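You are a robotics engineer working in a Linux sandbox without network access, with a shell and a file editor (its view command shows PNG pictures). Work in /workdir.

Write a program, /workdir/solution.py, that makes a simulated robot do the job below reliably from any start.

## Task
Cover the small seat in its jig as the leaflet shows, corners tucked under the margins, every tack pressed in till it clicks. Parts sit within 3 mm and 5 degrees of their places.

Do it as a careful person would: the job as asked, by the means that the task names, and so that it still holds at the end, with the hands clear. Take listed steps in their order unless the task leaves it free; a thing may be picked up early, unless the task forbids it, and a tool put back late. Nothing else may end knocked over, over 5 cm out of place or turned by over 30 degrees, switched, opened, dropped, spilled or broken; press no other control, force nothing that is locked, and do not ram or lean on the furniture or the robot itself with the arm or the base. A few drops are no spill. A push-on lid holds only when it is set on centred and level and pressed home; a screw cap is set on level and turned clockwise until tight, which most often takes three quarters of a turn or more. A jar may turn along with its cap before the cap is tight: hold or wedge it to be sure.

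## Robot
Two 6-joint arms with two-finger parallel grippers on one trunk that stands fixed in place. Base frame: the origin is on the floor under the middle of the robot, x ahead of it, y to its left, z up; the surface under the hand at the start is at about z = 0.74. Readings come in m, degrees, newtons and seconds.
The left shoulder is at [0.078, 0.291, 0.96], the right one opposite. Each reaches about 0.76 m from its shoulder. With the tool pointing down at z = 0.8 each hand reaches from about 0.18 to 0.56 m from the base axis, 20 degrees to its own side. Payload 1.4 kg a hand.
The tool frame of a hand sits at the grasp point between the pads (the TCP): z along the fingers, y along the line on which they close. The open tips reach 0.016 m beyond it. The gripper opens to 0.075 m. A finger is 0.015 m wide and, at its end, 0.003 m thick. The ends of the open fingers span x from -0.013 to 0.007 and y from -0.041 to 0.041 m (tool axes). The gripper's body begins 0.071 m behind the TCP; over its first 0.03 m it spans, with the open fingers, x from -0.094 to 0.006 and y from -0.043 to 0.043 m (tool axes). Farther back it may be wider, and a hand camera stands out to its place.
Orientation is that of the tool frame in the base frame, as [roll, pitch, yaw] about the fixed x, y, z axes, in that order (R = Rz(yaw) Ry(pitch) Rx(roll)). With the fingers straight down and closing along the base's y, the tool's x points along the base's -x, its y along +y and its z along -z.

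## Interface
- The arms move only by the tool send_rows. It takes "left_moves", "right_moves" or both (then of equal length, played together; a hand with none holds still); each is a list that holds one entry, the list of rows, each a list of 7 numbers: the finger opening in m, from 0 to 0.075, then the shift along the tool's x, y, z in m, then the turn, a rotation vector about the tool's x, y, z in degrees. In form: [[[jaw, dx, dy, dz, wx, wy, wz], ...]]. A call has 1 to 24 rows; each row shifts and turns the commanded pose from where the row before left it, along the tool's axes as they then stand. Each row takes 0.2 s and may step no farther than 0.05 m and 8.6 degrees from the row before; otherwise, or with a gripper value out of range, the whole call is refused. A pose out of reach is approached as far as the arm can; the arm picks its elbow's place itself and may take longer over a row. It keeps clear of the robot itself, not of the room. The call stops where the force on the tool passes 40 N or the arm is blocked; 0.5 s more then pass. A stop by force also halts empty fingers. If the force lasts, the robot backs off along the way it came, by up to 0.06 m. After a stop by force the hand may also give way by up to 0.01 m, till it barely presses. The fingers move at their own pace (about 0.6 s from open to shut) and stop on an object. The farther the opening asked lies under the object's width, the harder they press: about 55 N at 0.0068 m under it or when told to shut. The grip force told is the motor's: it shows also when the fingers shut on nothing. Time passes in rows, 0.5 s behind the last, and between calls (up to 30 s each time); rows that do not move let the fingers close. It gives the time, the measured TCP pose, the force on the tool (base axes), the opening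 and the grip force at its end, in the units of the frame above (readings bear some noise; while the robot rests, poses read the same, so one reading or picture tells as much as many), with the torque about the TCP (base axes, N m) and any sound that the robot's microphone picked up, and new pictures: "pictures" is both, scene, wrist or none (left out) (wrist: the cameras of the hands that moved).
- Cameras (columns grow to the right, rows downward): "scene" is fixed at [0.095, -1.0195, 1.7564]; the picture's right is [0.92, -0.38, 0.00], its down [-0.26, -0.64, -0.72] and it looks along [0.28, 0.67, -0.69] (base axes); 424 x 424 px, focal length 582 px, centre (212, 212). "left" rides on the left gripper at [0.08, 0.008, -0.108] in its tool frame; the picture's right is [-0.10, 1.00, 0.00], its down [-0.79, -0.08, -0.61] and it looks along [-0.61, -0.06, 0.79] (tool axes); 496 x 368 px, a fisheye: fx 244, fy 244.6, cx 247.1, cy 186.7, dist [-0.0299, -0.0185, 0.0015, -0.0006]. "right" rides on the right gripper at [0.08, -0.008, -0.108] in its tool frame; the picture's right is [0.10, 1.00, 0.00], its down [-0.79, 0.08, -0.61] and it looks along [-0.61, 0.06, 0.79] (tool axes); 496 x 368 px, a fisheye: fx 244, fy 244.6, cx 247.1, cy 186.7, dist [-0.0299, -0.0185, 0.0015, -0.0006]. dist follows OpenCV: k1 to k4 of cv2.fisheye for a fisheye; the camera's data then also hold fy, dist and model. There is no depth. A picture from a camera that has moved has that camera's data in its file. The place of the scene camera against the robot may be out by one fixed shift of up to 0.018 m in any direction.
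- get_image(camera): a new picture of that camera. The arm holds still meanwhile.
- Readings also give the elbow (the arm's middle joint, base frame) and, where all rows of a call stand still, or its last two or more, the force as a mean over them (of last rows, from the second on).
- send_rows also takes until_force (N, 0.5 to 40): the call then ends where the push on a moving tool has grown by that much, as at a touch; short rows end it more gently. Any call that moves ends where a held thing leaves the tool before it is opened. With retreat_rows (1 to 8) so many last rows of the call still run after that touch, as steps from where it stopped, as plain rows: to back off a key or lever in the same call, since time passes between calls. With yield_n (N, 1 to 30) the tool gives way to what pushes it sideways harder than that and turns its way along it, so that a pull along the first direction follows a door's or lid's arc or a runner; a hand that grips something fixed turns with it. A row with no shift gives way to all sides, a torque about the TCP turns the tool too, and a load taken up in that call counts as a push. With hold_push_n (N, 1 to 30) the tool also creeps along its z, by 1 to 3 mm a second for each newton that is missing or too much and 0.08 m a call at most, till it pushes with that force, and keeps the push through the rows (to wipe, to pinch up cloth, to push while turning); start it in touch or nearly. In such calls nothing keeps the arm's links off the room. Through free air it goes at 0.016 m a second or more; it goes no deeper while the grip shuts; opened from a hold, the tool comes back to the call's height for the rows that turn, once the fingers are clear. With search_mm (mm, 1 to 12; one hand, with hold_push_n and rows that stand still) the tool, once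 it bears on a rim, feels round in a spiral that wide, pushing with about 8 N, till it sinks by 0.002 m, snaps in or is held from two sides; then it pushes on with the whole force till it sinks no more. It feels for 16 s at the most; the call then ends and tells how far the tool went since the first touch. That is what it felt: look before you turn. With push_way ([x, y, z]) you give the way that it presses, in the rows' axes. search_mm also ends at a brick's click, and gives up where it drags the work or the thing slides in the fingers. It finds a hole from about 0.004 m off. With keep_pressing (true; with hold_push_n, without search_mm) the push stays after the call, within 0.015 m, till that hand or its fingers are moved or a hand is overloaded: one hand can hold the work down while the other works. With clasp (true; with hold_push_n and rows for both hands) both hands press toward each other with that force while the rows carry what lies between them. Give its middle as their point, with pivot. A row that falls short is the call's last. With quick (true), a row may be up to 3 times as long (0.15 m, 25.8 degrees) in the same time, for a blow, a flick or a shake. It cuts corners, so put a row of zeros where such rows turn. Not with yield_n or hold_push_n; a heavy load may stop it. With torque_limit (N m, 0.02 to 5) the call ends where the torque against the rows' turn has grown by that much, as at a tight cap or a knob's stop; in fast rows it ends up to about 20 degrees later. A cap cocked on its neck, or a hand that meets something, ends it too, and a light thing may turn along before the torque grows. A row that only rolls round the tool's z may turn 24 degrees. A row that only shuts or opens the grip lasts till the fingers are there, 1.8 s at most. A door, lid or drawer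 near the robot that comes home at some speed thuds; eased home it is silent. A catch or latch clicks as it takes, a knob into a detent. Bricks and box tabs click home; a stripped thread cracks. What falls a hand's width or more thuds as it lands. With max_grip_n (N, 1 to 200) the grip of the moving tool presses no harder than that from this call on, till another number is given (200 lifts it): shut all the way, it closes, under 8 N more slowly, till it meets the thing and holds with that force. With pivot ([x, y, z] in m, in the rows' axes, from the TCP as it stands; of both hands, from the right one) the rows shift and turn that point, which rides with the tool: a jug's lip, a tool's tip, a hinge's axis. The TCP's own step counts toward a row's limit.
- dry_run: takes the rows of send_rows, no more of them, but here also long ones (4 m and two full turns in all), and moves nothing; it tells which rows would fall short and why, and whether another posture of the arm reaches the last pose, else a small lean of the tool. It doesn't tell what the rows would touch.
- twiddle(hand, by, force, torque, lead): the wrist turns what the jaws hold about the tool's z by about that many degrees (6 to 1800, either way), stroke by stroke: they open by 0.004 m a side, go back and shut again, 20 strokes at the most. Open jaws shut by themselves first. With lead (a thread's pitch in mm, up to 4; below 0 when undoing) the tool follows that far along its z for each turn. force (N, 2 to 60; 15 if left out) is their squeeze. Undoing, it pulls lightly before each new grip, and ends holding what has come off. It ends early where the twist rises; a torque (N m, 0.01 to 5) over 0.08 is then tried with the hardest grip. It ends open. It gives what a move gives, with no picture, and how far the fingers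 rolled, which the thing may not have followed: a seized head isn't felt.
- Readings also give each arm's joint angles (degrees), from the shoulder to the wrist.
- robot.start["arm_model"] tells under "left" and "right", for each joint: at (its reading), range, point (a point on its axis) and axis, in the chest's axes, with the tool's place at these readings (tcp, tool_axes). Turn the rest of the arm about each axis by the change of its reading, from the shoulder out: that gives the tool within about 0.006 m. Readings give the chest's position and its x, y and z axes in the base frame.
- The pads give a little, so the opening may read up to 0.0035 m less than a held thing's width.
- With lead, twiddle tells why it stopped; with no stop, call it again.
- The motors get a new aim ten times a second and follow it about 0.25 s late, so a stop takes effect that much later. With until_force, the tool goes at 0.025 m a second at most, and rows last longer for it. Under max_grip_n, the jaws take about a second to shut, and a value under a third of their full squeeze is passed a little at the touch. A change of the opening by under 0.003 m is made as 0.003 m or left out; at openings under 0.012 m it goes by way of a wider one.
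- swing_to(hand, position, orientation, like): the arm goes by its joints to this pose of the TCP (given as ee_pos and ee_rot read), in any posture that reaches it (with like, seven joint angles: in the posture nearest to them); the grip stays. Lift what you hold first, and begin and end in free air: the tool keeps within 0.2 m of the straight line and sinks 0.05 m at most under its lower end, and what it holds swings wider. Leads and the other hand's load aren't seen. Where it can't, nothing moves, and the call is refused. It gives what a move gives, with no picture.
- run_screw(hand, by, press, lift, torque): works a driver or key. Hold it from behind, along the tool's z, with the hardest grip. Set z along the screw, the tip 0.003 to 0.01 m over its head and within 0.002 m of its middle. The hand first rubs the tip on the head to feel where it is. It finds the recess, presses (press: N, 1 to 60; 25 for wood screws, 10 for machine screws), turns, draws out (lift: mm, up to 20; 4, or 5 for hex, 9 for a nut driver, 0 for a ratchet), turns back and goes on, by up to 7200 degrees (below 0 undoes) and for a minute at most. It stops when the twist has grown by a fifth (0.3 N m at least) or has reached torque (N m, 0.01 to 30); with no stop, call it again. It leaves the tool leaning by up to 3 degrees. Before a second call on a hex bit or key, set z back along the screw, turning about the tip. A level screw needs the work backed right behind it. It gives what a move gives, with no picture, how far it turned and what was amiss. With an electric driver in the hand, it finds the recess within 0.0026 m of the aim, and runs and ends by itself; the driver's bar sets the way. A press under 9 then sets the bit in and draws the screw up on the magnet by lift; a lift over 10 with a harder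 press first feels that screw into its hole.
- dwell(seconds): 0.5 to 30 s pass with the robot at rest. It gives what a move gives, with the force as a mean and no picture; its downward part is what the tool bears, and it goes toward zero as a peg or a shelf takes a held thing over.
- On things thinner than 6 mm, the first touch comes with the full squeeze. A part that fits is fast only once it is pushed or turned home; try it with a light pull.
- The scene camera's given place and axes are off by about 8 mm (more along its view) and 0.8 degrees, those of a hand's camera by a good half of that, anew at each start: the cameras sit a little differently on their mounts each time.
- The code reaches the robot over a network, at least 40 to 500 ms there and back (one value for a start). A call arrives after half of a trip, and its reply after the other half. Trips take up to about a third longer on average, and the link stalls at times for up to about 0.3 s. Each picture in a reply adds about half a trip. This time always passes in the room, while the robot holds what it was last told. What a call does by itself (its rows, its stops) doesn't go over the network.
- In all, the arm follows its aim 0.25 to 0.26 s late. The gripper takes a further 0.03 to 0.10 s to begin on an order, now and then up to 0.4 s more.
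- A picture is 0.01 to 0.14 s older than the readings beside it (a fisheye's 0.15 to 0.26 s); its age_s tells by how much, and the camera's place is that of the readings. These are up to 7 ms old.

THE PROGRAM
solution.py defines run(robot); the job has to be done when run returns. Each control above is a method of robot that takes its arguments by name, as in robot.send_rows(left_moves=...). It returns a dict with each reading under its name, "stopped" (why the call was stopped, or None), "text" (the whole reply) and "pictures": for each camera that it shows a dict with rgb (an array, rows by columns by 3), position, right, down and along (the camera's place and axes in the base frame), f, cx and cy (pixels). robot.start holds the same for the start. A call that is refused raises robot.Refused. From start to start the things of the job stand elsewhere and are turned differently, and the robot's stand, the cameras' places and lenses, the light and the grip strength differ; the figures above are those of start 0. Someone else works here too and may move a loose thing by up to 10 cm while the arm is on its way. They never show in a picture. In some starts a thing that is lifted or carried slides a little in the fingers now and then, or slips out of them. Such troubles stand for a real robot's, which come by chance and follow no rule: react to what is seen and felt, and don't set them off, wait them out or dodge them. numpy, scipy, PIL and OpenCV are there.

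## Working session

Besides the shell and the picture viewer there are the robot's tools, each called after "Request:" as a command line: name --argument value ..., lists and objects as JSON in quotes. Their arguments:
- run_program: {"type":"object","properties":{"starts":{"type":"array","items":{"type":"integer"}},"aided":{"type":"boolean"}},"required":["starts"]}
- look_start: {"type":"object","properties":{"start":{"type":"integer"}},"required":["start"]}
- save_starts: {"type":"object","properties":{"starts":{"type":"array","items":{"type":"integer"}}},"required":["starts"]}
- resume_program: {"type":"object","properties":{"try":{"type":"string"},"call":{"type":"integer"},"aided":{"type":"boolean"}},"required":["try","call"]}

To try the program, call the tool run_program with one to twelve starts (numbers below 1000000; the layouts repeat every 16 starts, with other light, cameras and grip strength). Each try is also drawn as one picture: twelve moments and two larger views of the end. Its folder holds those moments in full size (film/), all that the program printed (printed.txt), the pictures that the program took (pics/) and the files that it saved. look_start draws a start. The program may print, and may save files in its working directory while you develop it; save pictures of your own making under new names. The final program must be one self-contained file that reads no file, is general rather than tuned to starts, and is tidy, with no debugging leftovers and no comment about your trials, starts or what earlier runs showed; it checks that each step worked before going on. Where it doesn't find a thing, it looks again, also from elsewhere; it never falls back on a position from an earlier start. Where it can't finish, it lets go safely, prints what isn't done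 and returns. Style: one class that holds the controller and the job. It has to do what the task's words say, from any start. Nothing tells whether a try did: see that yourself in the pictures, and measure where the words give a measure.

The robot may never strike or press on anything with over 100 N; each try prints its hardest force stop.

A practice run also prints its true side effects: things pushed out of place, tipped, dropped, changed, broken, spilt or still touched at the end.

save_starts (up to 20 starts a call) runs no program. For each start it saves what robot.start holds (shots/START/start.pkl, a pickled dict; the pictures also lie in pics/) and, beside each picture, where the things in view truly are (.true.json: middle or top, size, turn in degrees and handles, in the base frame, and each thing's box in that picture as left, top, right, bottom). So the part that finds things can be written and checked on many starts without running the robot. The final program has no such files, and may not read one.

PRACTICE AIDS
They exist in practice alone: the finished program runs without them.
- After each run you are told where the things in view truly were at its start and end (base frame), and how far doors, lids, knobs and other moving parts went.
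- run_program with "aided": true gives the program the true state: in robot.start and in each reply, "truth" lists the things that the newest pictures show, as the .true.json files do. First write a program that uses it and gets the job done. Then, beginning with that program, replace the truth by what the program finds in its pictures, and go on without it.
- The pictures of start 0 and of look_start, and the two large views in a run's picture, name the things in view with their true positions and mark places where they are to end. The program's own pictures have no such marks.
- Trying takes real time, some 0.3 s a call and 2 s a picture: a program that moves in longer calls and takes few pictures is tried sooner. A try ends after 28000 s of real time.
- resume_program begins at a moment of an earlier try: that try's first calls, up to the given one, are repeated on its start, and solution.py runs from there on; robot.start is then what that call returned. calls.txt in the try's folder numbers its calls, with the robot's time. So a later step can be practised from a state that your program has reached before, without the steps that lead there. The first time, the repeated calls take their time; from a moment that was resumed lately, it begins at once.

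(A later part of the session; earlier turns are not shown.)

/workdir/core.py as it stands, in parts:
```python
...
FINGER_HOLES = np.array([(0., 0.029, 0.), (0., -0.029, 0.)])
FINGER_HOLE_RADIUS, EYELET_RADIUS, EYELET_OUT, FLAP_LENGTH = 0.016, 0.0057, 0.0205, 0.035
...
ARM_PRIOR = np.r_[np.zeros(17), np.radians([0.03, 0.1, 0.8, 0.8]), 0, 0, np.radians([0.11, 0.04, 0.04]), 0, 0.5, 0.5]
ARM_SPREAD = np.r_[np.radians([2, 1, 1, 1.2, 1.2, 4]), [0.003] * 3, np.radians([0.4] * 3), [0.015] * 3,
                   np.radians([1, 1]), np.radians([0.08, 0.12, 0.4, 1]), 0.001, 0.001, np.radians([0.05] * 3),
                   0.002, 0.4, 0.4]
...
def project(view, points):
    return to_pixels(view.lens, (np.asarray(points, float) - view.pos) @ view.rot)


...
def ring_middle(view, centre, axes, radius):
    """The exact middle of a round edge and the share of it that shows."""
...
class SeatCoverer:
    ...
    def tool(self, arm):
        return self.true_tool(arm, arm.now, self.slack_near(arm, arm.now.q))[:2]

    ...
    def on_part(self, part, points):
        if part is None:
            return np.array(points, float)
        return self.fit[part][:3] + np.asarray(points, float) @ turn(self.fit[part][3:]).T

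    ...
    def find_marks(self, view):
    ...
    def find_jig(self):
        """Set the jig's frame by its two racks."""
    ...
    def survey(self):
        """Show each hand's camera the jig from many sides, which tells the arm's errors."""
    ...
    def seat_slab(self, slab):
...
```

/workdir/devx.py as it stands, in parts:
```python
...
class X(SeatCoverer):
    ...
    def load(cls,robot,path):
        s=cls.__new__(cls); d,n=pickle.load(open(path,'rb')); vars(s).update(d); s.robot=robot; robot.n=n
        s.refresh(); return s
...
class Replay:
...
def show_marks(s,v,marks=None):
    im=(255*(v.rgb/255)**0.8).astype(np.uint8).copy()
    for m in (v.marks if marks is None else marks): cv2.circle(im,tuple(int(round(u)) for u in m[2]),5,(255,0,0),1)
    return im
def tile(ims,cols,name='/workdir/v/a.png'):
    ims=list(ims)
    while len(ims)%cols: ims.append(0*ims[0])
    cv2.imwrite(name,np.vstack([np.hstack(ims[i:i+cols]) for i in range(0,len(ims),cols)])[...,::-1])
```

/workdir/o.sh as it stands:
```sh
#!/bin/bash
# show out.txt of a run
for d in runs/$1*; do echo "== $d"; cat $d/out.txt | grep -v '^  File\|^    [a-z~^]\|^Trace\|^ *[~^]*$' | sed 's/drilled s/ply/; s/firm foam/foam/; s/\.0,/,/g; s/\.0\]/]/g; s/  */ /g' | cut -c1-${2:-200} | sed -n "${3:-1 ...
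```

```bash
cd /workdir; ./o.sh 025_start2 190; ./o.sh 025_start6 190; grep -h "corner .* corner\|flaps" runs/025_start[01]/out.txt | cut -c1-60
```

```text
== runs/025_start2
CHECKPOINT surveyed 45
#45 found [ 0.0252 0.3053 0.038 -0. 0. -0.0025] t 88.8 p [-31. 40.2 141.4] lag [-1. 0.9 0.8] F [-0.3995 -0.0197 0.3 ] w 0.075 0.0
 truth [('foam', [25, 305, 23], -90, 0), ('ply', [25, -305, 13], -90, 0)] {}
#45 plan left [25. 0.] 0.016 [0. 0. 0.004] t 88.8 p [-31. 40.2 141.4] lag [-1. 0.9 0.8] F [-0.3995 -0.0197 0.3 ] w 0.075 0.0
#52 held [ 20. 306.3 122. ] [-0.1 0.8 -0. ] t 104.5 p [ 17.7 306.2 122.6] lag [-1.9 0.2 -7.2] F [-0.0998 -0.4001 -0.9 ] w 0.0309 10.8
 truth [('foam', [23, 306, 106], -90, 1), ('ply', [25, -305, 13], -90, 0)] {}
#54 held [ 0.6 2.2 130.1] [-0.2 -0.2 -0. ] t 108.6 p [ -2.3 1.7 131.1] lag [-0.7 0.7 -0.5] F [ 0.2999 0.2002 -0.5 ] w 0.0309 10.4
 truth [('foam', [1, 1, 115], -90, 0), ('ply', [25, -305, 13], -90, 0)] {}
#56 held [ -0.7 0.8 114.3] [ 0.6 0.5 -0. ] t 111.8 p [ -3.7 -0.1 115. ] lag [-1.8 1. -2.5] F [ 0.1 0.0001 -0.7 ] w 0.0309 10.5
 truth [('foam', [-1, -1, 99], -90, 1), ('ply', [25, -305, 13], -90, 0)] {}
#60 entry [-0.0028 -0.0006 0.0848] t 122.8 p [-1.7 -1. 87.6] lag [-1.8 1.8 -1.3] F [-0.9007 1.0995 -2. ] w 0.0245 7.1
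#61 down t 127.4 p [-2.7 -0.6 49.1] lag [-2.2 1.1 -2. ] F [-0.6002 0.2996 0.3 ] w 0.0235 7.2
 truth [('foam', [1, -2, 32], -90, 2), ('ply', [25, -305, 13], -90, 0)] {'back margin': -36.9}
#68 found [ 0.0034 -0.0012 0.0164 0.0025 0.1222 0.0197] t 142.9 p [ -9.8 3.8 122. ] lag [ 0.2 -0.1 2. ] F [-0.6003 0.4996 0.3 ] w 0.075 0.0
 truth [('foam', [0, 0, 19], -89, 0), ('ply', [25, -305, 13], -90, 0)] {}
#68 plan right [25. 0.] 0.016 [0. 0. 0.004] t 142.9 p [ -9.8 3.8 122. ] lag [ 0.2 -0.1 2. ] F [-0.6003 0.4996 0.3 ] w 0.075 0.0
#75 held [ 10. -6. 119.3] [-0.5 6. 0.4] t 157.7 p [ -1. -5.1 123.5] lag [ 0.1 -2.5 -7.4] F [ 1.3 0.0008 -1.2 ] w 0.0299 10.0
 truth [('foam', [-11, -3, 121], -90, 1), ('ply', [25, -305, 13], -90, 0)] {'back margin': -37.0}
#77 held [ -0.4 -1.2 125.7] [-0. 0.8 -0.3] t 159.3 p [-12. -0.1 128.9] lag [-0.2 -1. -5.6] F [ 0.9998 0.4006 -1. ] w 0.0299 10.1
 truth [('foam', [-21, 2, 125], -90, 6), ('ply', [25, -305, 13], -90, 0)] {}
#79 held [ -9.5 -1. 118.9] [-0.3 -1.1 -0. ] t 162.5 p [-11.9 0.3 121.7] lag [-0.7 -2. -3.2] F [1.2995 0.8008 0.2 ] w 0.0299 9.5
 truth [('foam', [-20, 3, 118], -90, 7), ('ply', [25, -305, 13], -90, 0)] {'back margin': -37.0}
#82 entry [-0.0024 0.0012 0.0868] t 170.5 p [-3. 1.2 85.6] lag [-2. -0.9 -4.6] F [-1.1997 -0.5007 -0.3 ] w 0.0299 9.3
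#83 down t 174.9 p [-1.7 0.4 51.8] lag [-1.5 -1.7 -4.6] F [-1.1001 0.1993 -0.4 ] w 0.0298 8.9
 truth [('foam', [-2, 2, 50], -90, 5), ('ply', [25, -305, 13], -90, 0)] {'back margin': -37.3}
#88 found [0.0022 0.0005 0.0169 0.0002 0.1222 0.0031] t 180.7 p [ -5.9 5.5 120.8] lag [ 1.7 -0.1 2. ] F [-1.4992 -1.3009 -0.9 ] w 0.0748 0.0
 truth [('foam', [0, 2, 19], -90, 0), ('ply', [25, -305, 13], -90, 0)] {'front margin': -36.2, 'back margin': -37.3}
#88 plan right [25. 0.] 0.016 [0. 0. 0.004] t 180.7 p [ -5.9 5.5 120.8] lag [ 1.7 -0.1 2. ] F [-1.4992 -1.3009 -0.9 ] w 0.0748 0.0
#96 held [ 9. -2.8 121.1] [-0.1 7.2 -0.4] t 198.1 p [ -2.7 -3.2 126.3] lag [-0.4 -3. -5.4] F [ 0.6999 0.1004 -1. ] w 0.0296 10.5
 truth [('foam', [-12, -2, 123], -90, 0), ('ply', [25, -305, 13], -90, 0)] {'front margin': -36.2, 'back margin': -37.3}
#98 held [-10.8 -1.4 124.1] [-0.3 0. -0.3] t 199.7 p [-13.7 -2.1 127.3] lag [-0.9 -1.7 -5.8] F [ 0.1001 -0.0999 -1.4 ] w 0.0296 10.2
 truth [('foam', [-21, -1, 123], -90, 6), ('ply', [25, -305, 13], -90, 0)] {'front margin': -36.2, 'back margin': -37.3}
#100 held [ -1. 2.6 118.2] [ 0.2 -0.2 0.4] t 203.0 p [ -3.9 1.7 121.3] lag [-1.3 -0.7 -4. ] F [-1.1997 -0.5007 -0.9 ] w 0.0294 9.7
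 truth [('foam', [-11, 3, 119], -89, 7), ('ply', [25, -305, 13], -90, 0)] {'front margin': -36.2, 'back margin': -37.3, 'left margin': -42.3}
#103 entry [-0.0029 -0.0008 0.0871] t 211.0 p [-2.6 -1.4 87.3] lag [-1.3 -1.9 -3.7] F [-0.5007 1.0997 -0.7 ] w 0.0294 9.4
#104 down t 215.4 p [-2.1 0.7 54.1] lag [-0.7 -0.8 -1.8] F [ 0.5996 0.6004 -1.5 ] w 0.0294 9.2
 truth [('foam', [-2, 2, 52], -90, 6), ('ply', [25, -305, 13], -90, 0)] {'front margin': -36.5, 'back margin': -37.6, 'right margin': -36.8}
#109 found [0.0008 0.0001 0.0164 0.0001 0.1222 0.0017] t 221.2 p [ -8.3 6.9 119.2] lag [0.5 0.2 0.1] F [-0.5002 0.2997 -0.1 ] w 0.075 0.1
 truth [('foam', [-1, 1, 19], -90, 0), ('ply', [25, -305, 13], -90, 0)] {'front margin': -36.5, 'back margin': -37.6}
#109 plan right [25. 0.] 0.016 [0. 0. 0.004] t 221.2 p [ -8.3 6.9 119.2] lag [0.5 0.2 0.1] F [-0.5002 0.2997 -0.1 ] w 0.075 0.1
#120 held [ 4.9 -1.7 120.7] [ 0.3 5.6 -0.5] t 245.8 p [ -5.3 -3.2 124.9] lag [-0.6 -3.1 -6.4] F [ 0.5995 0.8004 -0.9 ] w 0.0298 10.1
 truth [('foam', [-14, -2, 122], -90, 2), ('ply', [25, -305, 13], -90, 0)] {'front margin': -36.6, 'back margin': -37.7, 'right margin': -36.8}
#122 held [ -0.7 -1.3 127. ] [ 0.1 0.7 -0.5] t 247.7 p [-10.8 -3.4 129.9] lag [ 0.1 -2. -3.6] F [-0.3 -0.0002 -1.1 ] w 0.0298 9.9
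 truth [('foam', [-19, -1, 127], -90, 7), ('ply', [25, -305, 13], -90, 0)] {'front margin': -36.6, 'back margin': -37.7, 'right margin': -36.8}
#124 held [ -7.8 0.1 116.6] [-0.3 -0.7 0.4] t 250.9 p [-10.7 -1.8 119.5] lag [-0.4 -1.9 -3.1] F [-0.5996 -0.7004 -1.2 ] w 0.0298 9.9
 truth [('foam', [-18, 0, 117], -89, 7), ('ply', [25, -305, 13], -90, 0)] {'front margin': -36.6, 'back margin': -37.7, 'right margin': -36.8}
#127 entry [-0.0029 -0.0019 0.087 ] t 258.9 p [-3.5 -1.5 86.3] lag [-1.1 -0.7 -3.5] F [-0.1999 -0.1001 -0.1 ] w 0.0298 8.9
#128 down t 263.9 p [-1.9 -2.7 54. ] lag [-0.5 -1.6 -1.4] F [3.3984 2.7021 0.2 ] w 0.0262 10.0
 truth [('foam', [-2, -2, 52], -90, 6), ('ply', [25, -305, 13], -90, 0)] {'front margin': -36.6, 'back margin': -37.7, 'right margin': -36.8}
#133 found [ 0.0009 -0. 0.0161 -0.0008 0.1222 0.0003] t 270.4 p [ -6.6 3.4 120.7] lag [ 1.6 -0.6 2.1] F [-0.6996 -0.6004 0.1 ] w 0.0748 0.1
 truth [('foam', [-1, 0, 19], -90, 0), ('ply', [25, -305, 13], -90, 0)] {'front margin': -36.6, 'back margin': -37.7}
#133 plan right [25. 0.] 0.016 [0. 0. 0.004] t 270.4 p [ -6.6 3.4 120.7] lag [ 1.6 -0.6 2.1] F [-0.6996 -0.6004 0.1 ] w 0.0748 0.1
#141 held [ 6.7 -0.4 119.2] [ 0.6 5.6 -0.9] t 287.3 p [ -4.1 -3.8 123.1] lag [-0.1 -2.2 -6.7] F [-0.0002 0.4 0. ] w 0.0303 8.0
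 truth [('foam', [-13, -2, 121], -90, 2), ('ply', [25, -305, 13], -90, 0)] {'front margin': -36.6, 'back margin': -37.7, 'right margin': -37.0}
#143 held [ -1.5 0.5 127.1] [ 0.2 1. -0.5] t 289.1 p [-12. -3.5 129.6] lag [-0.2 -0.6 -4. ] F [ 0.3005 -0.8998 -0.7 ] w 0.0303 8.5
 truth [('foam', [-20, -2, 127], -90, 6), ('ply', [25, -305, 13], -90, 0)] {'front margin': -36.6, 'back margin': -37.7, 'right margin': -37.0}
#145 held [ -8.9 -1.7 117.6] [-0.1 -1. 0.1] t 292.3 p [-11. -5.8 119.6] lag [-0.9 -1.9 -3.1] F [-0.5001 0.1997 -0.6 ] w 0.0303 8.2
 truth [('foam', [-18, -4, 118], -89, 8), ('ply', [25, -305, 13], -90, 0)] {'front margin': -36.6, 'right margin': -37, 'back margin': -37.7}
#149 entry [-0.002 -0.0041 0.086 ] t 302.8 p [-0.3 -3.6 88.5] lag [ 0.1 -0.8 -0.5] F [ 0.8998 0.4005 -0.8 ] w 0.0303 7.4
#150 down t 307.1 p [-2.9 -4. 49.2] lag [-0.7 -0.9 -2.5] F [-0.4 -0.0002 -0.8 ] w 0.0296 9.5
 truth [('foam', [-2, -4, 49], -90, 4), ('ply', [25, -305, 13], -90, 0)] {'front margin': -36.7, 'back margin': -37.8, 'right margin': -45.5}
#155 found [ 0.0017 -0.0031 0.016 -0.0001 0.1222 0.0014] t 312.9 p [ -7.5 1.8 121.4] lag [1.1 0.1 2.5] F [-1. -0.0006 0. ] w 0.0746 0.1
 truth [('foam', [0, -3, 19], -90, 0), ('ply', [25, -305, 13], -90, 0)] {'front margin': -37.2, 'back margin': -37.8}
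#155 plan right [25. 0.] 0.016 [0. 0. 0.004] t 312.9 p [ -7.5 1.8 121.4] lag [1.1 0.1 2.5] F [-1. -0.0006 0. ] w 0.0746 0.1
#165 held None t 333.6 p [ -2.3 -7.1 127.7] lag [-0.1 -2.4 -2.8] F [-0.8995 -0.9005 -1.3 ] w 0.0252 8.0
 truth [('foam', [-12, -6, 125], -90, 3), ('ply', [25, -305, 13], -90, 0)] {'front margin': -37.2, 'back margin': -37.8, 'right margin': -45.7}
#167 held None t 336.2 p [ -8.3 -1.5 121.8] lag [-1.3 -2.3 -6.9] F [-0.5004 0.5997 -0.8 ] w 0.0235 7.6
 truth [('foam', [-15, 0, 119], -90, 8), ('ply', [25, -305, 13], -90, 0)] {'front margin': -37.2, 'back margin': -37.8, 'left margin': -43.6}
#169 held None t 339.5 p [ -3.8 0.2 122.8] lag [-0. -1.5 -1.8] F [-1.4998 -0.4009 -0.4 ] w 0.0224 6.9
 truth [('foam', [-10, 2, 121], -90, 9), ('ply', [25, -305, 13], -90, 0)] {'front margin': -37.2, 'back margin': -37.8, 'left margin': -43.6}
#172 entry [-0.006 0. 0.0858] t 347.5 p [-5.9 0. 85.1] lag [-0.7 -1.7 -3. ] F [0.3994 1.0002 0.2 ] w 0.0218 7.4
#173 down t 352.0 p [-2.3 2.2 53.4] lag [ 2.7 0.5 -0.3] F [-3.4989 -1.8021 -0.6 ] w 0.0228 12.6
 truth [('foam', [-1, 1, 52], -90, 8), ('ply', [25, -305, 13], -90, 0)] {'front margin': -50.7, 'back margin': -41.1, 'left margin': -43.7}
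#179 found [ 0.0012 -0.001 0.0159 -0. 0.1222 0.0084] t 358.8 p [ -7.2 6.5 121.1] lag [ 0.9 -0. 2.2] F [-1.0998 -0.4007 0.2 ] w 0.0748 0.1
 truth [('foam', [-1, -1, 19], -90, 0), ('ply', [25, -305, 13], -90, 0)] {'front margin': -50.7, 'left margin': -43.7}
#179 plan right [25. 0.] 0.016 [0. 0. 0.004] t 358.8 p [ -7.2 6.5 121.1] lag [ 0.9 -0. 2.2] F [-1.0998 -0.4007 0.2 ] w 0.0748 0.1
#186 held [ 7.1 -4.3 120.8] [-0. 6.1 -0.1] t 373.5 p [ -3.1 -5.4 123.6] lag [ 0.1 -2. -5.9] F [-0.9002 0.3995 -0.5 ] w 0.0308 8.9
 truth [('foam', [-12, -4, 123], -90, 1), ('ply', [25, -305, 13], -90, 0)] {'front margin': -50.8, 'back margin': -41.5, 'right margin': -46.1}
#188 held [ -1. -1. 124.5] [-0.1 0.9 -0.8] t 375.1 p [-11. -2.4 126.1] lag [ 0. -1.3 -5.4] F [ 0.6999 0.2004 -0.7 ] w 0.0308 8.2
 truth [('foam', [-19, -1, 125], -90, 6), ('ply', [25, -305, 13], -90, 0)] {'front margin': -50.8, 'back margin': -41.5, 'left margin': -44.0}
#190 held [ -7.5 0.3 120.2] [-0.1 -0.8 -0. ] t 378.4 p [ -9.6 -1.2 121.3] lag [ 0.1 -1.3 -1.8] F [ 1.4999 0.2009 -0.8 ] w 0.0308 8.7
 truth [('foam', [-17, 0, 120], -89, 7), ('ply', [25, -305, 13], -90, 0)] {'front margin': -50.8, 'back margin': -41.5, 'left margin': -44.0}
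#194 entry [-0.0021 -0.0015 0.0851] t 388.8 p [-1.8 -1.9 85.1] lag [-1.4 -1.7 -2.9] F [-0.1996 -0.7001 -1.5 ] w 0.0308 8.7
#195 down t 393.2 p [-1.9 -0.7 50.8] lag [-1.5 -0.9 -2.2] F [-0.9003 0.4995 -0.4 ] w 0.0287 6.8
 truth [('foam', [-1, -1, 51], -89, 6), ('ply', [25, -305, 13], -90, 0)] {'front margin': -50.8, 'back margin': -41.5, 'right margin': -46.1}
#200 found [ 0.0014 -0.0017 0.0159 0.0004 0.1222 0.0081] t 399.6 p [ -7.1 5.1 121.1] lag [ 0.6 -0. 2.1] F [-1.0997 -0.5007 0.8 ] w 0.075 0.0
 truth [('foam', [0, -1, 19], -90, 0), ('ply', [25, -305, 13], -90, 0)] {'front margin': -50.8, 'back margin': -41.5}
#200 plan right [25. 0.] 0.016 [0. 0. 0.004] t 399.6 p [ -7.1 5.1 121.1] lag [ 0.6 -0. 2.1] F [-1.0997 -0.5007 0.8 ] w 0.075 0.0
the foam has left the fingers; looking again
core.Trouble: the foam doesn't sit in the middle of the seat
== runs/025_start6
CHECKPOINT surveyed 44
#44 found [0.0248 0.3055 0.0379 0.0001 0. 0.0018] t 86.2 p [-30. 41.7 141.2] lag [-0.2 2.1 1.4] F [-0.597 0.902 -0.5 ] w 0.0749 0.0
 truth [('foam', [25, 305, 23], -90, 0), ('ply', [25, -305, 13], -90, 0)] {}
#44 plan left [25. 0.] 0.016 [0. 0. 0.004] t 86.2 p [-30. 41.7 141.2] lag [-0.2 2.1 1.4] F [-0.597 0.902 -0.5 ] w 0.0749 0.0
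#51 held [ 21.3 305. 122. ] [ 0.2 1. -0.5] t 101.8 p [ 17.6 305.2 124.3] lag [-2. -0.3 -5.8] F [-0.4999 -0.2002 -0.7 ] w 0.0304 11.0
 truth [('foam', [22, 305, 107], -90, 1), ('ply', [25, -305, 13], -90, 0)] {}
#53 held [ -2.7 -0. 129.1] [0. 0.7 0. ] t 106.1 p [ -6.5 0. 131.5] lag [-2.1 -0.4 -0.4] F [-0.2004 0.9999 -1.4 ] w 0.0304 11.1
 truth [('foam', [-4, -1, 115], -90, 1), ('ply', [25, -305, 13], -90, 0)] {}
#55 held [ -0.1 0.4 113.6] [0.3 0.1 0.1] t 109.4 p [ -4. 0.7 115.9] lag [-1.4 0.8 -2.6] F [ 0.8004 -0.9996 -0.9 ] w 0.0304 11.1
 truth [('foam', [0, 1, 99], -90, 0), ('ply', [25, -305, 13], -90, 0)] {}
#56 entry [-0.004 0.0002 0.0863] t 112.6 p [-3.7 0.2 86.7] lag [-1.3 0.6 -2.3] F [ 1.6001 -0.2993 -0.2 ] w 0.0304 10.9
#57 down t 117.0 p [-4.6 1. 51.1] lag [-2.4 0.8 -2.5] F [-0.9 -0.1004 0.1 ] w 0.0304 10.8
 truth [('foam', [-1, 0, 34], -90, 0), ('ply', [25, -305, 13], -90, 0)] {}
#65 found [-0.0005 -0.0002 0.033 0.0001 0. 0.0021] t 134.6 p [-11.5 6.4 121.6] lag [-0.5 1.5 3.4] F [-1.3999 -0.2006 0.2 ] w 0.0749 0.1
 truth [('foam', [-1, 0, 19], -90, 0), ('ply', [25, -305, 13], -90, 0)] {}
#65 found [ 0.0252 -0.305 0.017 -0.0013 0.0013 0. ] t 134.6 p [-11.5 6.4 121.6] lag [-0.5 1.5 3.4] F [-1.3999 -0.2006 0.2 ] w 0.0749 0.1
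 truth [('foam', [-1, 0, 19], -90, 0), ('ply', [25, -305, 13], -90, 0)] {}
#65 plan right [25. 0.] 0.0 [0. 0. 0.034] t 134.6 p [-11.5 6.4 121.6] lag [-0.5 1.5 3.4] F [-1.3999 -0.2006 0.2 ] w 0.0749 0.1
#73 held [ 17.3 -303.6 95.3] [0.2 2.2 0.1] t 153.1 p [ 11.9 -303.8 101.5] lag [ -7.9 1.8 -10.9] F [-0.1001 0.3 -2.7 ] w 0.0281 31.8
 truth [('foam', [-1, 0, 19], -90, 0), ('ply', [17, -303, 91], -90, 2)] {}
#75 held [ -6.9 -1. 106.1] [-0.5 1.3 0.1] t 157.1 p [-12.5 -1.2 112.6] lag [-7.1 -0.8 -6.7] F [-0.2002 0.4999 -2.9 ] w 0.0281 30.7
 truth [('foam', [-1, 0, 19], -90, 0), ('ply', [-8, -1, 102], -90, 1)] {}
#77 held [-0.7 -0.6 92.7] [-0.2 0.2 -0.1] t 160.4 p [-6.5 -0.8 99.1] lag [-7.3 -2.1 -8.5] F [-0.2996 -1.0001 -3.2 ] w 0.0281 30.8
 truth [('foam', [-1, 0, 19], -90, 0), ('ply', [-2, 0, 89], -90, 0)] {}
#81 entry [-0.0058 -0.0002 0.0692] t 170.9 p [-4.3 0.4 69.7] lag [-6. -2.3 -9.4] F [-0.4002 0.4998 -2.4 ] w 0.0281 30.5
#83 down t 179.7 p [-7.7 1.5 49.6] lag [-1.8 1.7 1.6] F [0.7996 0.8004 1.7 ] w 0.0265 31.7
 truth [('foam', [-2, 2, 18], -90, 0), ('ply', [-2, 2, 37], -90, 0)] {}
#88 found [-0.002 0.0009 0.0436 -0.0003 0.0017 0.0002] t 185.8 p [-15.8 8.3 129.8] lag [-1.3 1.8 1.9] F [-1.0997 -0.7005 -0.5 ] w 0.0745 0.0
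 truth [('foam', [-2, 2, 19], -90, 0), ('ply', [-2, 2, 38], -90, 0)] {}
CHECKPOINT ply 88
neither hand can get at the back left corner; trying again
neither hand can get at the back right corner; trying again
neither hand can get at the front left corner; trying again
neither hand can get at the front right corner; trying again
 look right 22 21 jump [0. 0.1 0. ]
#94 corner back left corner 0.0 t 198.0 p [ 1.7 6.9 133.2] lag [-2.3 1.7 2.5] F [-0.0996 -0.8 0.6 ] w 0.0749 0.1
#94 corner back right corner 0.0 t 198.0 p [ 1.7 6.9 133.2] lag [-2.3 1.7 2.5] F [-0.0996 -0.8 0.6 ] w 0.0749 0.1
#94 corner front left corner 0.0 t 198.0 p [ 1.7 6.9 133.2] lag [-2.3 1.7 2.5] F [-0.0996 -0.8 0.6 ] w 0.0749 0.1
#94 corner front right corner 0.0 t 198.0 p [ 1.7 6.9 133.2] lag [-2.3 1.7 2.5] F [-0.0996 -0.8 0.6 ] w 0.0749 0.1
 look right 17 17 jump [ 0.6 -0.8 -0.3]
#96 corner back left corner 0.0 t 200.8 p [ 18.1 62. 144.8] lag [-0.1 0.7 -2.3] F [ 0.6997 0.7003 -0.2 ] w 0.0749 0.1
#96 corner back right corner 0.0 t 200.8 p [ 18.1 62. 144.8] lag [-0.1 0.7 -2.3] F [ 0.6997 0.7003 -0.2 ] w 0.0749 0.1
#96 corner front left corner 0.0 t 200.8 p [ 18.1 62. 144.8] lag [-0.1 0.7 -2.3] F [ 0.6997 0.7003 -0.2 ] w 0.0749 0.1
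#96 corner front right corner 0.0 t 200.8 p [ 18.1 62. 144.8] lag [-0.1 0.7 -2.3] F [ 0.6997 0.7003 -0.2 ] w 0.0749 0.1
 look right 16 16 jump [ 0.5 -1.1 0.1]
#98 corner back left corner 0.0 t 203.8 p [ 68. -88.9 128.7] lag [ 1.8 0.4 -0.2] F [-2.6 0.0988 -0.4 ] w 0.0749 0.1
#98 corner back right corner 0.0 t 203.8 p [ 68. -88.9 128.7] lag [ 1.8 0.4 -0.2] F [-2.6 0.0988 -0.4 ] w 0.0749 0.1
#98 corner front left corner 0.0 t 203.8 p [ 68. -88.9 128.7] lag [ 1.8 0.4 -0.2] F [-2.6 0.0988 -0.4 ] w 0.0749 0.1
#98 corner front right corner 0.0 t 203.8 p [ 68. -88.9 128.7] lag [ 1.8 0.4 -0.2] F [-2.6 0.0988 -0.4 ] w 0.0749 0.1
 look right 19 18 jump [-1.4 0.4 -0.2]
#100 corner back left corner 0.0 t 207.3 p [-79.7 99.7 127.1] lag [-1.3 0.8 -1.5] F [ 0.6996 0.8003 -0.4 ] w 0.0749 0.2
#100 corner back right corner 0.0 t 207.3 p [-79.7 99.7 127.1] lag [-1.3 0.8 -1.5] F [ 0.6996 0.8003 -0.4 ] w 0.0749 0.2
#100 corner front left corner 0.0 t 207.3 p [-79.7 99.7 127.1] lag [-1.3 0.8 -1.5] F [ 0.6996 0.8003 -0.4 ] w 0.0749 0.2
#100 corner front right corner 0.0 t 207.3 p [-79.7 99.7 127.1] lag [-1.3 0.8 -1.5] F [ 0.6996 0.8003 -0.4 ] w 0.0749 0.2
 look right 12 12 jump [ 0.3 -0.7 -0.1]
#102 corner back left corner 0.0 t 210.4 p [-64.9 -82. 126.5] lag [-1.4 1. -1.3] F [0.6999 0.2003 0.9 ] w 0.0749 0.0
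#102 corner back right corner 0.0 t 210.4 p [-64.9 -82. 126.5] lag [-1.4 1. -1.3] F [0.6999 0.2003 0.9 ] w 0.0749 0.0
#102 corner front left corner 0.0 t 210.4 p [-64.9 -82. 126.5] lag [-1.4 1. -1.3] F [0.6999 0.2003 0.9 ] w 0.0749 0.0
#102 corner front right corner 0.0 t 210.4 p [-64.9 -82. 126.5] lag [-1.4 1. -1.3] F [0.6999 0.2003 0.9 ] w 0.0749 0.0
neither hand can get at the back left corner; trying again
neither hand can get at the back right corner; trying again
neither hand can get at the front left corner; trying again
neither hand can get at the front right corner; trying again
 look right 21 21 jump [ 0.6 -0.7 -0.2]
#108 corner back left corner 0.0 t 223.4 p [ 4.9 3.6 131.7] lag [-0. -0.4 1.1] F [-1.6996 -0.9008 0.1 ] w 0.0749 0.0
#108 corner back right corner 0.0 t 223.4 p [ 4.9 3.6 131.7] lag [-0. -0.4 1.1] F [-1.6996 -0.9008 0.1 ] w 0.0749 0.0
#108 corner front left corner 0.0 t 223.4 p [ 4.9 3.6 131.7] lag [-0. -0.4 1.1] F [-1.6996 -0.9008 0.1 ] w 0.0749 0.0
#108 corner front right corner 0.0 t 223.4 p [ 4.9 3.6 131.7] lag [-0. -0.4 1.1] F [-1.6996 -0.9008 0.1 ] w 0.0749 0.0
 look right 16 16 jump [ 0.6 -0.5 0.1]
#110 corner back left corner 0.009082259 t 226.1 p [ 17.1 61.9 145.4] lag [-0.4 -0.6 -2.1] F [1.2992 1.8006 0.1 ] w 0.0749 0.1
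#110 corner back right corner 0.0 t 226.1 p [ 17.1 61.9 145.4] lag [-0.4 -0.6 -2.1] F [1.2992 1.8006 0.1 ] w 0.0749 0.1
#110 corner front left corner 0.0 t 226.1 p [ 17.1 61.9 145.4] lag [-0.4 -0.6 -2.1] F [1.2992 1.8006 0.1 ] w 0.0749 0.1
#110 corner front right corner 0.0 t 226.1 p [ 17.1 61.9 145.4] lag [-0.4 -0.6 -2.1] F [1.2992 1.8006 0.1 ] w 0.0749 0.1
 look right 16 16 jump [ 0.4 -1.2 -0.1]
#112 corner back left corner 0.0 t 229.0 p [ 65.9 -90.1 130.9] lag [-0.2 -0.6 2.3] F [-1.3997 -0.7006 0.1 ] w 0.0749 0.2
#112 corner back right corner 0.0 t 229.0 p [ 65.9 -90.1 130.9] lag [-0.2 -0.6 2.3] F [-1.3997 -0.7006 0.1 ] w 0.0749 0.2
#112 corner front left corner 0.0 t 229.0 p [ 65.9 -90.1 130.9] lag [-0.2 -0.6 2.3] F [-1.3997 -0.7006 0.1 ] w 0.0749 0.2
#112 corner front right corner 0.0 t 229.0 p [ 65.9 -90.1 130.9] lag [-0.2 -0.6 2.3] F [-1.3997 -0.7006 0.1 ] w 0.0749 0.2
 look right 19 18 jump [-1.1 0.4 0.1]
#114 corner back left corner 0.0022595956 t 232.6 p [-80.7 99.1 127.1] lag [-2.5 0.1 -1.9] F [-0.3999 -0.3002 -0.2 ] w 0.0749 0.0
#114 corner back right corner 0.0 t 232.6 p [-80.7 99.1 127.1] lag [-2.5 0.1 -1.9] F [-0.3999 -0.3002 -0.2 ] w 0.0749 0.0
#114 corner front left corner 0.0 t 232.6 p [-80.7 99.1 127.1] lag [-2.5 0.1 -1.9] F [-0.3999 -0.3002 -0.2 ] w 0.0749 0.0
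#114 corner front right corner 0.0 t 232.6 p [-80.7 99.1 127.1] lag [-2.5 0.1 -1.9] F [-0.3999 -0.3002 -0.2 ] w 0.0749 0.0
 look right 12 12 jump [ 0.3 -0.4 -0.1]
#116 corner back left corner 0.0 t 235.7 p [-62.7 -80.4 123.3] lag [ 0.8 2.4 -4.5] F [0.1996 0.8001 1. ] w 0.0749 0.0
#116 corner back right corner 0.0 t 235.7 p [-62.7 -80.4 123.3] lag [ 0.8 2.4 -4.5] F [0.1996 0.8001 1. ] w 0.0749 0.0
#116 corner front left corner 0.0 t 235.7 p [-62.7 -80.4 123.3] lag [ 0.8 2.4 -4.5] F [0.1996 0.8001 1. ] w 0.0749 0.0
#116 corner front right corner 0.0 t 235.7 p [-62.7 -80.4 123.3] lag [ 0.8 2.4 -4.5] F [0.1996 0.8001 1. ] w 0.0749 0.0
neither hand can get at the back left corner; trying again
neither hand can get at the back right corner; trying again
neither hand can get at the front left corner; trying again
neither hand can get at the front right corner; trying again
 look right 20 20 jump [ 0.2 -0.6 -0. ]
#122 corner back left corner 0.0 t 248.2 p [ 5.5 5.5 131.7] lag [0.9 1.7 1. ] F [-0.4989 -2.5002 -0.9 ] w 0.0749 0.0
#122 corner back right corner 0.0 t 248.2 p [ 5.5 5.5 131.7] lag [0.9 1.7 1. ] F [-0.4989 -2.5002 -0.9 ] w 0.0749 0.0
#122 corner front left corner 0.0 t 248.2 p [ 5.5 5.5 131.7] lag [0.9 1.7 1. ] F [-0.4989 -2.5002 -0.9 ] w 0.0749 0.0
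#122 corner front right corner 0.0 t 248.2 p [ 5.5 5.5 131.7] lag [0.9 1.7 1. ] F [-0.4989 -2.5002 -0.9 ] w 0.0749 0.0
 look right 17 17 jump [ 0.2 0.2 -0.1]
#124 corner back left corner 0.0 t 251.0 p [ 16.2 64.9 144.5] lag [-0.8 1.8 -2.7] F [0.3996 0.9002 0.3 ] w 0.0749 0.2
#124 corner back right corner 0.0 t 251.0 p [ 16.2 64.9 144.5] lag [-0.8 1.8 -2.7] F [0.3996 0.9002 0.3 ] w 0.0749 0.2
#124 corner front left corner 0.0 t 251.0 p [ 16.2 64.9 144.5] lag [-0.8 1.8 -2.7] F [0.3996 0.9002 0.3 ] w 0.0749 0.2
#124 corner front right corner 0.0 t 251.0 p [ 16.2 64.9 144.5] lag [-0.8 1.8 -2.7] F [0.3996 0.9002 0.3 ] w 0.0749 0.2
 look right 16 16 jump [ 0.3 -0.6 -0.1]
#126 corner back left corner 0.0004502634 t 253.9 p [ 67. -88.9 129.6] lag [0.9 0.3 1. ] F [-0.5 0.0998 -0.4 ] w 0.0749 0.1
#126 corner back right corner 0.0 t 253.9 p [ 67. -88.9 129.6] lag [0.9 0.3 1. ] F [-0.5 0.0998 -0.4 ] w 0.0749 0.1
#126 corner front left corner 0.0 t 253.9 p [ 67. -88.9 129.6] lag [0.9 0.3 1. ] F [-0.5 0.0998 -0.4 ] w 0.0749 0.1
#126 corner front right corner 0.0 t 253.9 p [ 67. -88.9 129.6] lag [0.9 0.3 1. ] F [-0.5 0.0998 -0.4 ] w 0.0749 0.1
 look right 20 19 jump [-1.2 0.7 -0.1]
#128 corner back left corner 0.0 t 257.4 p [-79.9 99.9 126.2] lag [-1.4 0.6 -2.5] F [2.1994 1.401 0.2 ] w 0.0749 0.1
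#128 corner back right corner 0.0 t 257.4 p [-79.9 99.9 126.2] lag [-1.4 0.6 -2.5] F [2.1994 1.401 0.2 ] w 0.0749 0.1
#128 corner front left corner 0.0 t 257.4 p [-79.9 99.9 126.2] lag [-1.4 0.6 -2.5] F [2.1994 1.401 0.2 ] w 0.0749 0.1
#128 corner front right corner 0.0 t 257.4 p [-79.9 99.9 126.2] lag [-1.4 0.6 -2.5] F [2.1994 1.401 0.2 ] w 0.0749 0.1
 look right 12 12 jump [ 0.2 -0.2 -0.1]
#130 corner back left corner 0.0 t 260.6 p [-63.3 -80.8 125.5] lag [ 0.3 1.9 -2.3] F [1.3996 1.0006 0.1 ] w 0.0749 0.1
#130 corner back right corner 0.0 t 260.6 p [-63.3 -80.8 125.5] lag [ 0.3 1.9 -2.3] F [1.3996 1.0006 0.1 ] w 0.0749 0.1
#130 corner front left corner 0.0 t 260.6 p [-63.3 -80.8 125.5] lag [ 0.3 1.9 -2.3] F [1.3996 1.0006 0.1 ] w 0.0749 0.1
#130 corner front right corner 0.0 t 260.6 p [-63.3 -80.8 125.5] lag [ 0.3 1.9 -2.3] F [1.3996 1.0006 0.1 ] w 0.0749 0.1
neither hand can get at the back left corner; trying again
neither hand can get at the back right corner; trying again
neither hand can get at the front left corner; trying again
neither hand can get at the front right corner; trying again
 look right 20 20 jump [ 0.4 -0.4 0.1]
#136 corner back left corner 0.00038580212 t 273.4 p [ 3.9 5.3 134.3] lag [-0.8 1.1 3.5] F [-0.9995 -1.2004 0.7 ] w 0.0749 0.0
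#136 corner back right corner 0.0 t 273.4 p [ 3.9 5.3 134.3] lag [-0.8 1.1 3.5] F [-0.9995 -1.2004 0.7 ] w 0.0749 0.0
#136 corner front left corner 0.0 t 273.4 p [ 3.9 5.3 134.3] lag [-0.8 1.1 3.5] F [-0.9995 -1.2004 0.7 ] w 0.0749 0.0
#136 corner front right corner 0.0 t 273.4 p [ 3.9 5.3 134.3] lag [-0.8 1.1 3.5] F [-0.9995 -1.2004 0.7 ] w 0.0749 0.0
 look right 17 17 jump [ 0.1 -0.2 0.2]
#138 corner back left corner 0.0 t 276.1 p [ 15.9 63.9 145.3] lag [-1. 1.2 -2.3] F [ 0.9996 0.8004 -0.4 ] w 0.0749 0.1
#138 corner back right corner 0.0 t 276.1 p [ 15.9 63.9 145.3] lag [-1. 1.2 -2.3] F [ 0.9996 0.8004 -0.4 ] w 0.0749 0.1
#138 corner front left corner 0.0 t 276.1 p [ 15.9 63.9 145.3] lag [-1. 1.2 -2.3] F [ 0.9996 0.8004 -0.4 ] w 0.0749 0.1
#138 corner front right corner 0.0 t 276.1 p [ 15.9 63.9 145.3] lag [-1. 1.2 -2.3] F [ 0.9996 0.8004 -0.4 ] w 0.0749 0.1
 look right 16 16 jump [ 0.1 -0.5 0.2]
#140 corner back left corner 0.002506403 t 279.1 p [ 68.3 -87.8 129.7] lag [2.3 1.6 0.8] F [-1.5995 -1.1007 0.2 ] w 0.0749 0.1
#140 corner back right corner 0.0 t 279.1 p [ 68.3 -87.8 129.7] lag [2.3 1.6 0.8] F [-1.5995 -1.1007 0.2 ] w 0.0749 0.1
#140 corner front left corner 0.0 t 279.1 p [ 68.3 -87.8 129.7] lag [2.3 1.6 0.8] F [-1.5995 -1.1007 0.2 ] w 0.0749 0.1
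#140 corner front right corner 0.0 t 279.1 p [ 68.3 -87.8 129.7] lag [2.3 1.6 0.8] F [-1.5995 -1.1007 0.2 ] w 0.0749 0.1
 look right 20 19 jump [-1.3 0.7 0.2]
#142 corner back left corner 0.0 t 282.6 p [-82. 100.2 126.5] lag [-3.3 0.7 -2.4] F [-0.2004 0.9999 -0.2 ] w 0.0749 0.0
#142 corner back right corner 0.0 t 282.6 p [-82. 100.2 126.5] lag [-3.3 0.7 -2.4] F [-0.2004 0.9999 -0.2 ] w 0.0749 0.0
#142 corner front left corner 0.0 t 282.6 p [-82. 100.2 126.5] lag [-3.3 0.7 -2.4] F [-0.2004 0.9999 -0.2 ] w 0.0749 0.0
#142 corner front right corner 0.0 t 282.6 p [-82. 100.2 126.5] lag [-3.3 0.7 -2.4] F [-0.2004 0.9999 -0.2 ] w 0.0749 0.0
 look right 12 12 jump [-0. -0.1 -0.2]
#144 corner back left corner 0.0 t 285.8 p [-63.2 -82. 127.1] lag [ 0.5 0.7 -0.6] F [0.0997 0.6 0.1 ] w 0.0749 0.2
#144 corner back right corner 0.0 t 285.8 p [-63.2 -82. 127.1] lag [ 0.5 0.7 -0.6] F [0.0997 0.6 0.1 ] w 0.0749 0.2
#144 corner front left corner 0.0 t 285.8 p [-63.2 -82. 127.1] lag [ 0.5 0.7 -0.6] F [0.0997 0.6 0.1 ] w 0.0749 0.2
#144 corner front right corner 0.0 t 285.8 p [-63.2 -82. 127.1] lag [ 0.5 0.7 -0.6] F [0.0997 0.6 0.1 ] w 0.0749 0.2
core.Trouble: the back left corner doesn't stay down
#112 corner back left corner 1.0 t 267.4 p [  5.3   4.9 134.
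#112 corner back right corner 1.0 t 267.4 p [  5.3   4.9 134
#112 corner front left corner 1.0 t 267.4 p [  5.3   4.9 134
#112 corner front right corner 0.0 t 267.4 p [  5.3   4.9 13
#114 corner front right corner 0.0 t 270.5 p [ 14.   67.1 14
#116 corner front right corner 0.0 t 273.7 p [ 39.5 -94.1 14
#118 corner front right corner 0.0 t 277.3 p [-75.1 101.8 13
#120 corner front right corner 1.0 t 280.5 p [-60.8 -84.3 12
   flaps {'front right corner': 90.7, 'right margin': -36.1,
   flaps {'back margin': 91.2, 'back right corner': 90.7, 'b
#118 corner back left corner 1.0 t 292.8 p [-18.1  -8.2 147.
#118 corner back right corner 1.0 t 292.8 p [-18.1  -8.2 147
#118 corner front left corner 1.0 t 292.8 p [-18.1  -8.2 147
#118 corner front right corner 0.0 t 292.8 p [-18.1  -8.2 14
#121 corner front right corner 1.0 t 304.4 p [  9.8 110.2 15
   flaps {'left margin': -35.8, 'back left corner': 90.7, 'f
   flaps {'front margin': 91.2, 'back margin': 91.2, 'right 
```

```bash
cd /workdir && cat > t21.py <<'EOF'
from devx import *
import sys
run=sys.argv[1]; log=pickle.load(open(f'runs/{run}/log.pkl','rb'))
ims=[]
for i in map(int,sys.argv[2:]):
    p=log[i][2]['pictures']; ims.append(list(p.values())[0]['rgb'])
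tile(ims,2)
EOF
python3 t21.py 025_start2 68 109
```

```text
(no output)
```

View /workdir/v/a.png

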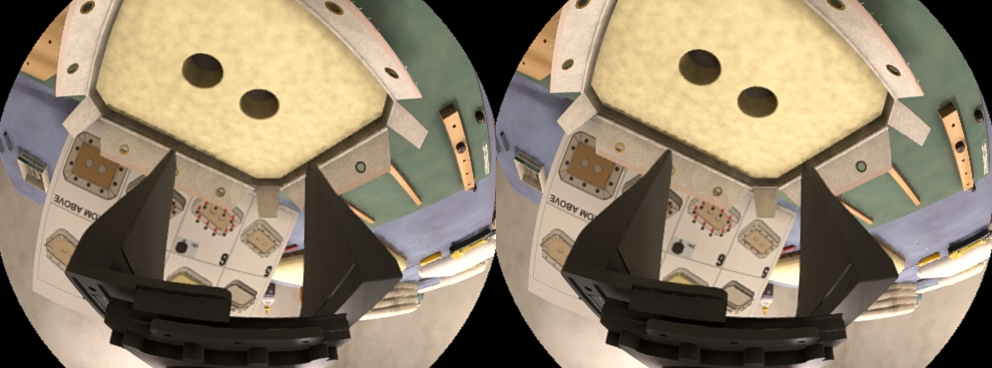

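```bash
cd /workdir && cat > t22.py <<'EOF'
from devx import *
import devx, core
devx.OUT=open('/dev/null','w')
r=Replay('025_start2'); s=X.load(r,'runs/025_start2/surveyed.pkl'); r.i=r.n
orig=SeatCoverer.spot_slab
def spot(s,view,slab,around):
    ok=orig(s,view,slab,around); print('spot',ok,s.fit[slab.part],'cam',view.pos)
    for z in (0.034,):
        for h in FINGER_HOLES:
            c,sh=ring_middle(view,h+[0,0,z],np.eye(3)[:2],FINGER_HOLE_RADIUS); print(c,sh)
    m=s.find_marks(view); print([(str(k[0]),np.round(k[1],3).tolist(),np.round(k[2]-project(view,s.on_part(k[0],k[1])),1).tolist()) for k in m if k[0]!='hand'])
    tile([show_marks(s,view,m)],1)
    raise SystemExit
X.spot_slab=spot
s.seat_slab(s.foam)
EOF
python3 t22.py
```

```text
spot True [ 0.0063 -0.0021  0.0158  0.001   0.1222  0.0166] cam [-0.0859 -0.0491  0.1976]
[-0.0035  0.0194  0.034 ] 0.6500941518770058
[-0.0027 -0.0329  0.034 ] 0.6871262465143373
[('None', [-0.145, 0.215, 0.015], [-3.1, 0.1]), ('None', [-0.145, 0.305, 0.015], [-2.7, -0.2]), ('None', [-0.145, 0.35, 0.015], [-2.6, -0.1]), ('slice(118, 124, None)', [0.0, 0.029, 0.0], [-0.0, -0.1]), ('slice(118, 124, None)', [0.0, -0.029, 0.0], [0.0, -0.0]), ('slice(106, 112, None)', [0.03, 0.001, 0.02], [11.0, -0.2])]
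```

```bash
cd /workdir && cat > t23.py <<'EOF'
from devx import *
import devx, core, sys
devx.OUT=open('/dev/null','w')
r=Replay(sys.argv[1]); s=X(r); ims=[]
def learn(s,v,m):
    arm=s.arms[v.side]; p0=s.tool(arm)[0]; n=SeatCoverer.learn(s,v,m)
    kinds=lambda M:''.join('h' if k[0]=='hand' else 'r' if k[0] is None else 'p' if k[0]==s.ply.part else 'f' if k[0]==s.foam.part else 'e' for k in M)
    print(r.n,v.side,kinds(m),'|',kinds(v.marks),np.round((s.tool(arm)[0]-p0)*1000,1), 'ply',None if s.ply.part is None else s.fit[s.ply.part][:3])
    if v.side==sys.argv[2]: ims.append(cv2.resize(show_marks(s,v),None,fx=0.66,fy=0.66,interpolation=cv2.INTER_AREA))
X.learn=learn
s.find_jig(); s.survey()
for a in s.arms.values(): print(a.side,np.round((s.fit[a.params]-ARM_PRIOR)/ARM_SPREAD,1))
tile(ims,4)
EOF
python3 t23.py 025_start2 right
```

```text
8 left rrrr | rrrr [-1.  -4.8 11.4] ply None
8 right rrrrr | rrrrr [ 1.3 -1.9 -6.6] ply None
10 right hhrrrrrpppppppee | hrrrrrpppppppe [-2.7 -4.3 -7.8] ply [ 0.0237 -0.3053 -0.0059]
12 right rrrrrppe | rrrrrpp [-3.5 -1.6  1.9] ply [ 0.0237 -0.3053 -0.0053]
14 right hppppp | hppppp [-4.9 -4.4  9.3] ply [ 0.0238 -0.3053 -0.0051]
16 right hrrrrpppppp | hrrrrpppppp [-1.2 -0.2  3. ] ply [ 0.0239 -0.3052 -0.0053]
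18 right ppppp | ppppp [ 0.2 -0.7  0.3] ply [ 0.0239 -0.3052 -0.0053]
20 right hrrrrrpp | hrrrrrpp [-0.6  3.7  0.3] ply [ 0.024  -0.3053 -0.0048]
22 right hrppppp | hrppppp [-1.2  1.2  0.4] ply [ 0.024  -0.3053 -0.0045]
24 right hhpee | hhp [-0.4  0.1 -0. ] ply [ 0.024  -0.3053 -0.0045]
26 right hhe | hhe [ 2.9 -2.3  3.9] ply [ 0.0241 -0.3053 -0.0034]
29 left hhffe | hhffe [ 1.2  0.  -4. ] ply [ 0.0241 -0.3053 -0.0034]
31 left rrrre | rrrre [ 3.7 -1.7  0.2] ply [ 0.0241 -0.3053 -0.0034]
33 left hrrrrf | hrrrrf [ 1.2 -0.4 -0.8] ply [ 0.0241 -0.3053 -0.0034]
35 left hrrff | hrrff [ 0.1  1.1 -0.4] ply [ 0.0241 -0.3053 -0.0034]
37 left hhffe | hhffe [ 0.3 -0.2  0.2] ply [ 0.0241 -0.3053 -0.0034]
39 left hrrrr | hrrrr [ 1.   0.3 -0.1] ply [ 0.0241 -0.3053 -0.0034]
41 left rff | rff [-0.3  0.8 -0.3] ply [ 0.0241 -0.3053 -0.0034]
43 left hhfeee | hhfeee [ 0.  -0.3 -0.3] ply [ 0.0241 -0.3053 -0.0034]
45 left heeee | heeee [ 0.1 -0.6  0.5] ply [ 0.0241 -0.3053 -0.0034]
left [ 0.2  0.3  0.1  0.5  1.4 -0.2  1.  -0.5 -1.7  0.2  0.9 -0.   0.  -0.2 -1.2 -0.1 -1.4  0.2  0.  -0.1  1.1  0.1  0.2 -0.5  0.3 -0.6 -0.3  0.3  0.2]
right [-0.2 -0.3  0.  -2.8 -0.1 -0.7 -2.9  1.3  3.2 -0.2  0.   0.1 -0.   0.2  1.2  0.2  5.7  0.5 -0.8 -0.3  0.1  0.5 -0.4 -0.3  0.4 -0.3  0.8 -0.4  0.6]
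```

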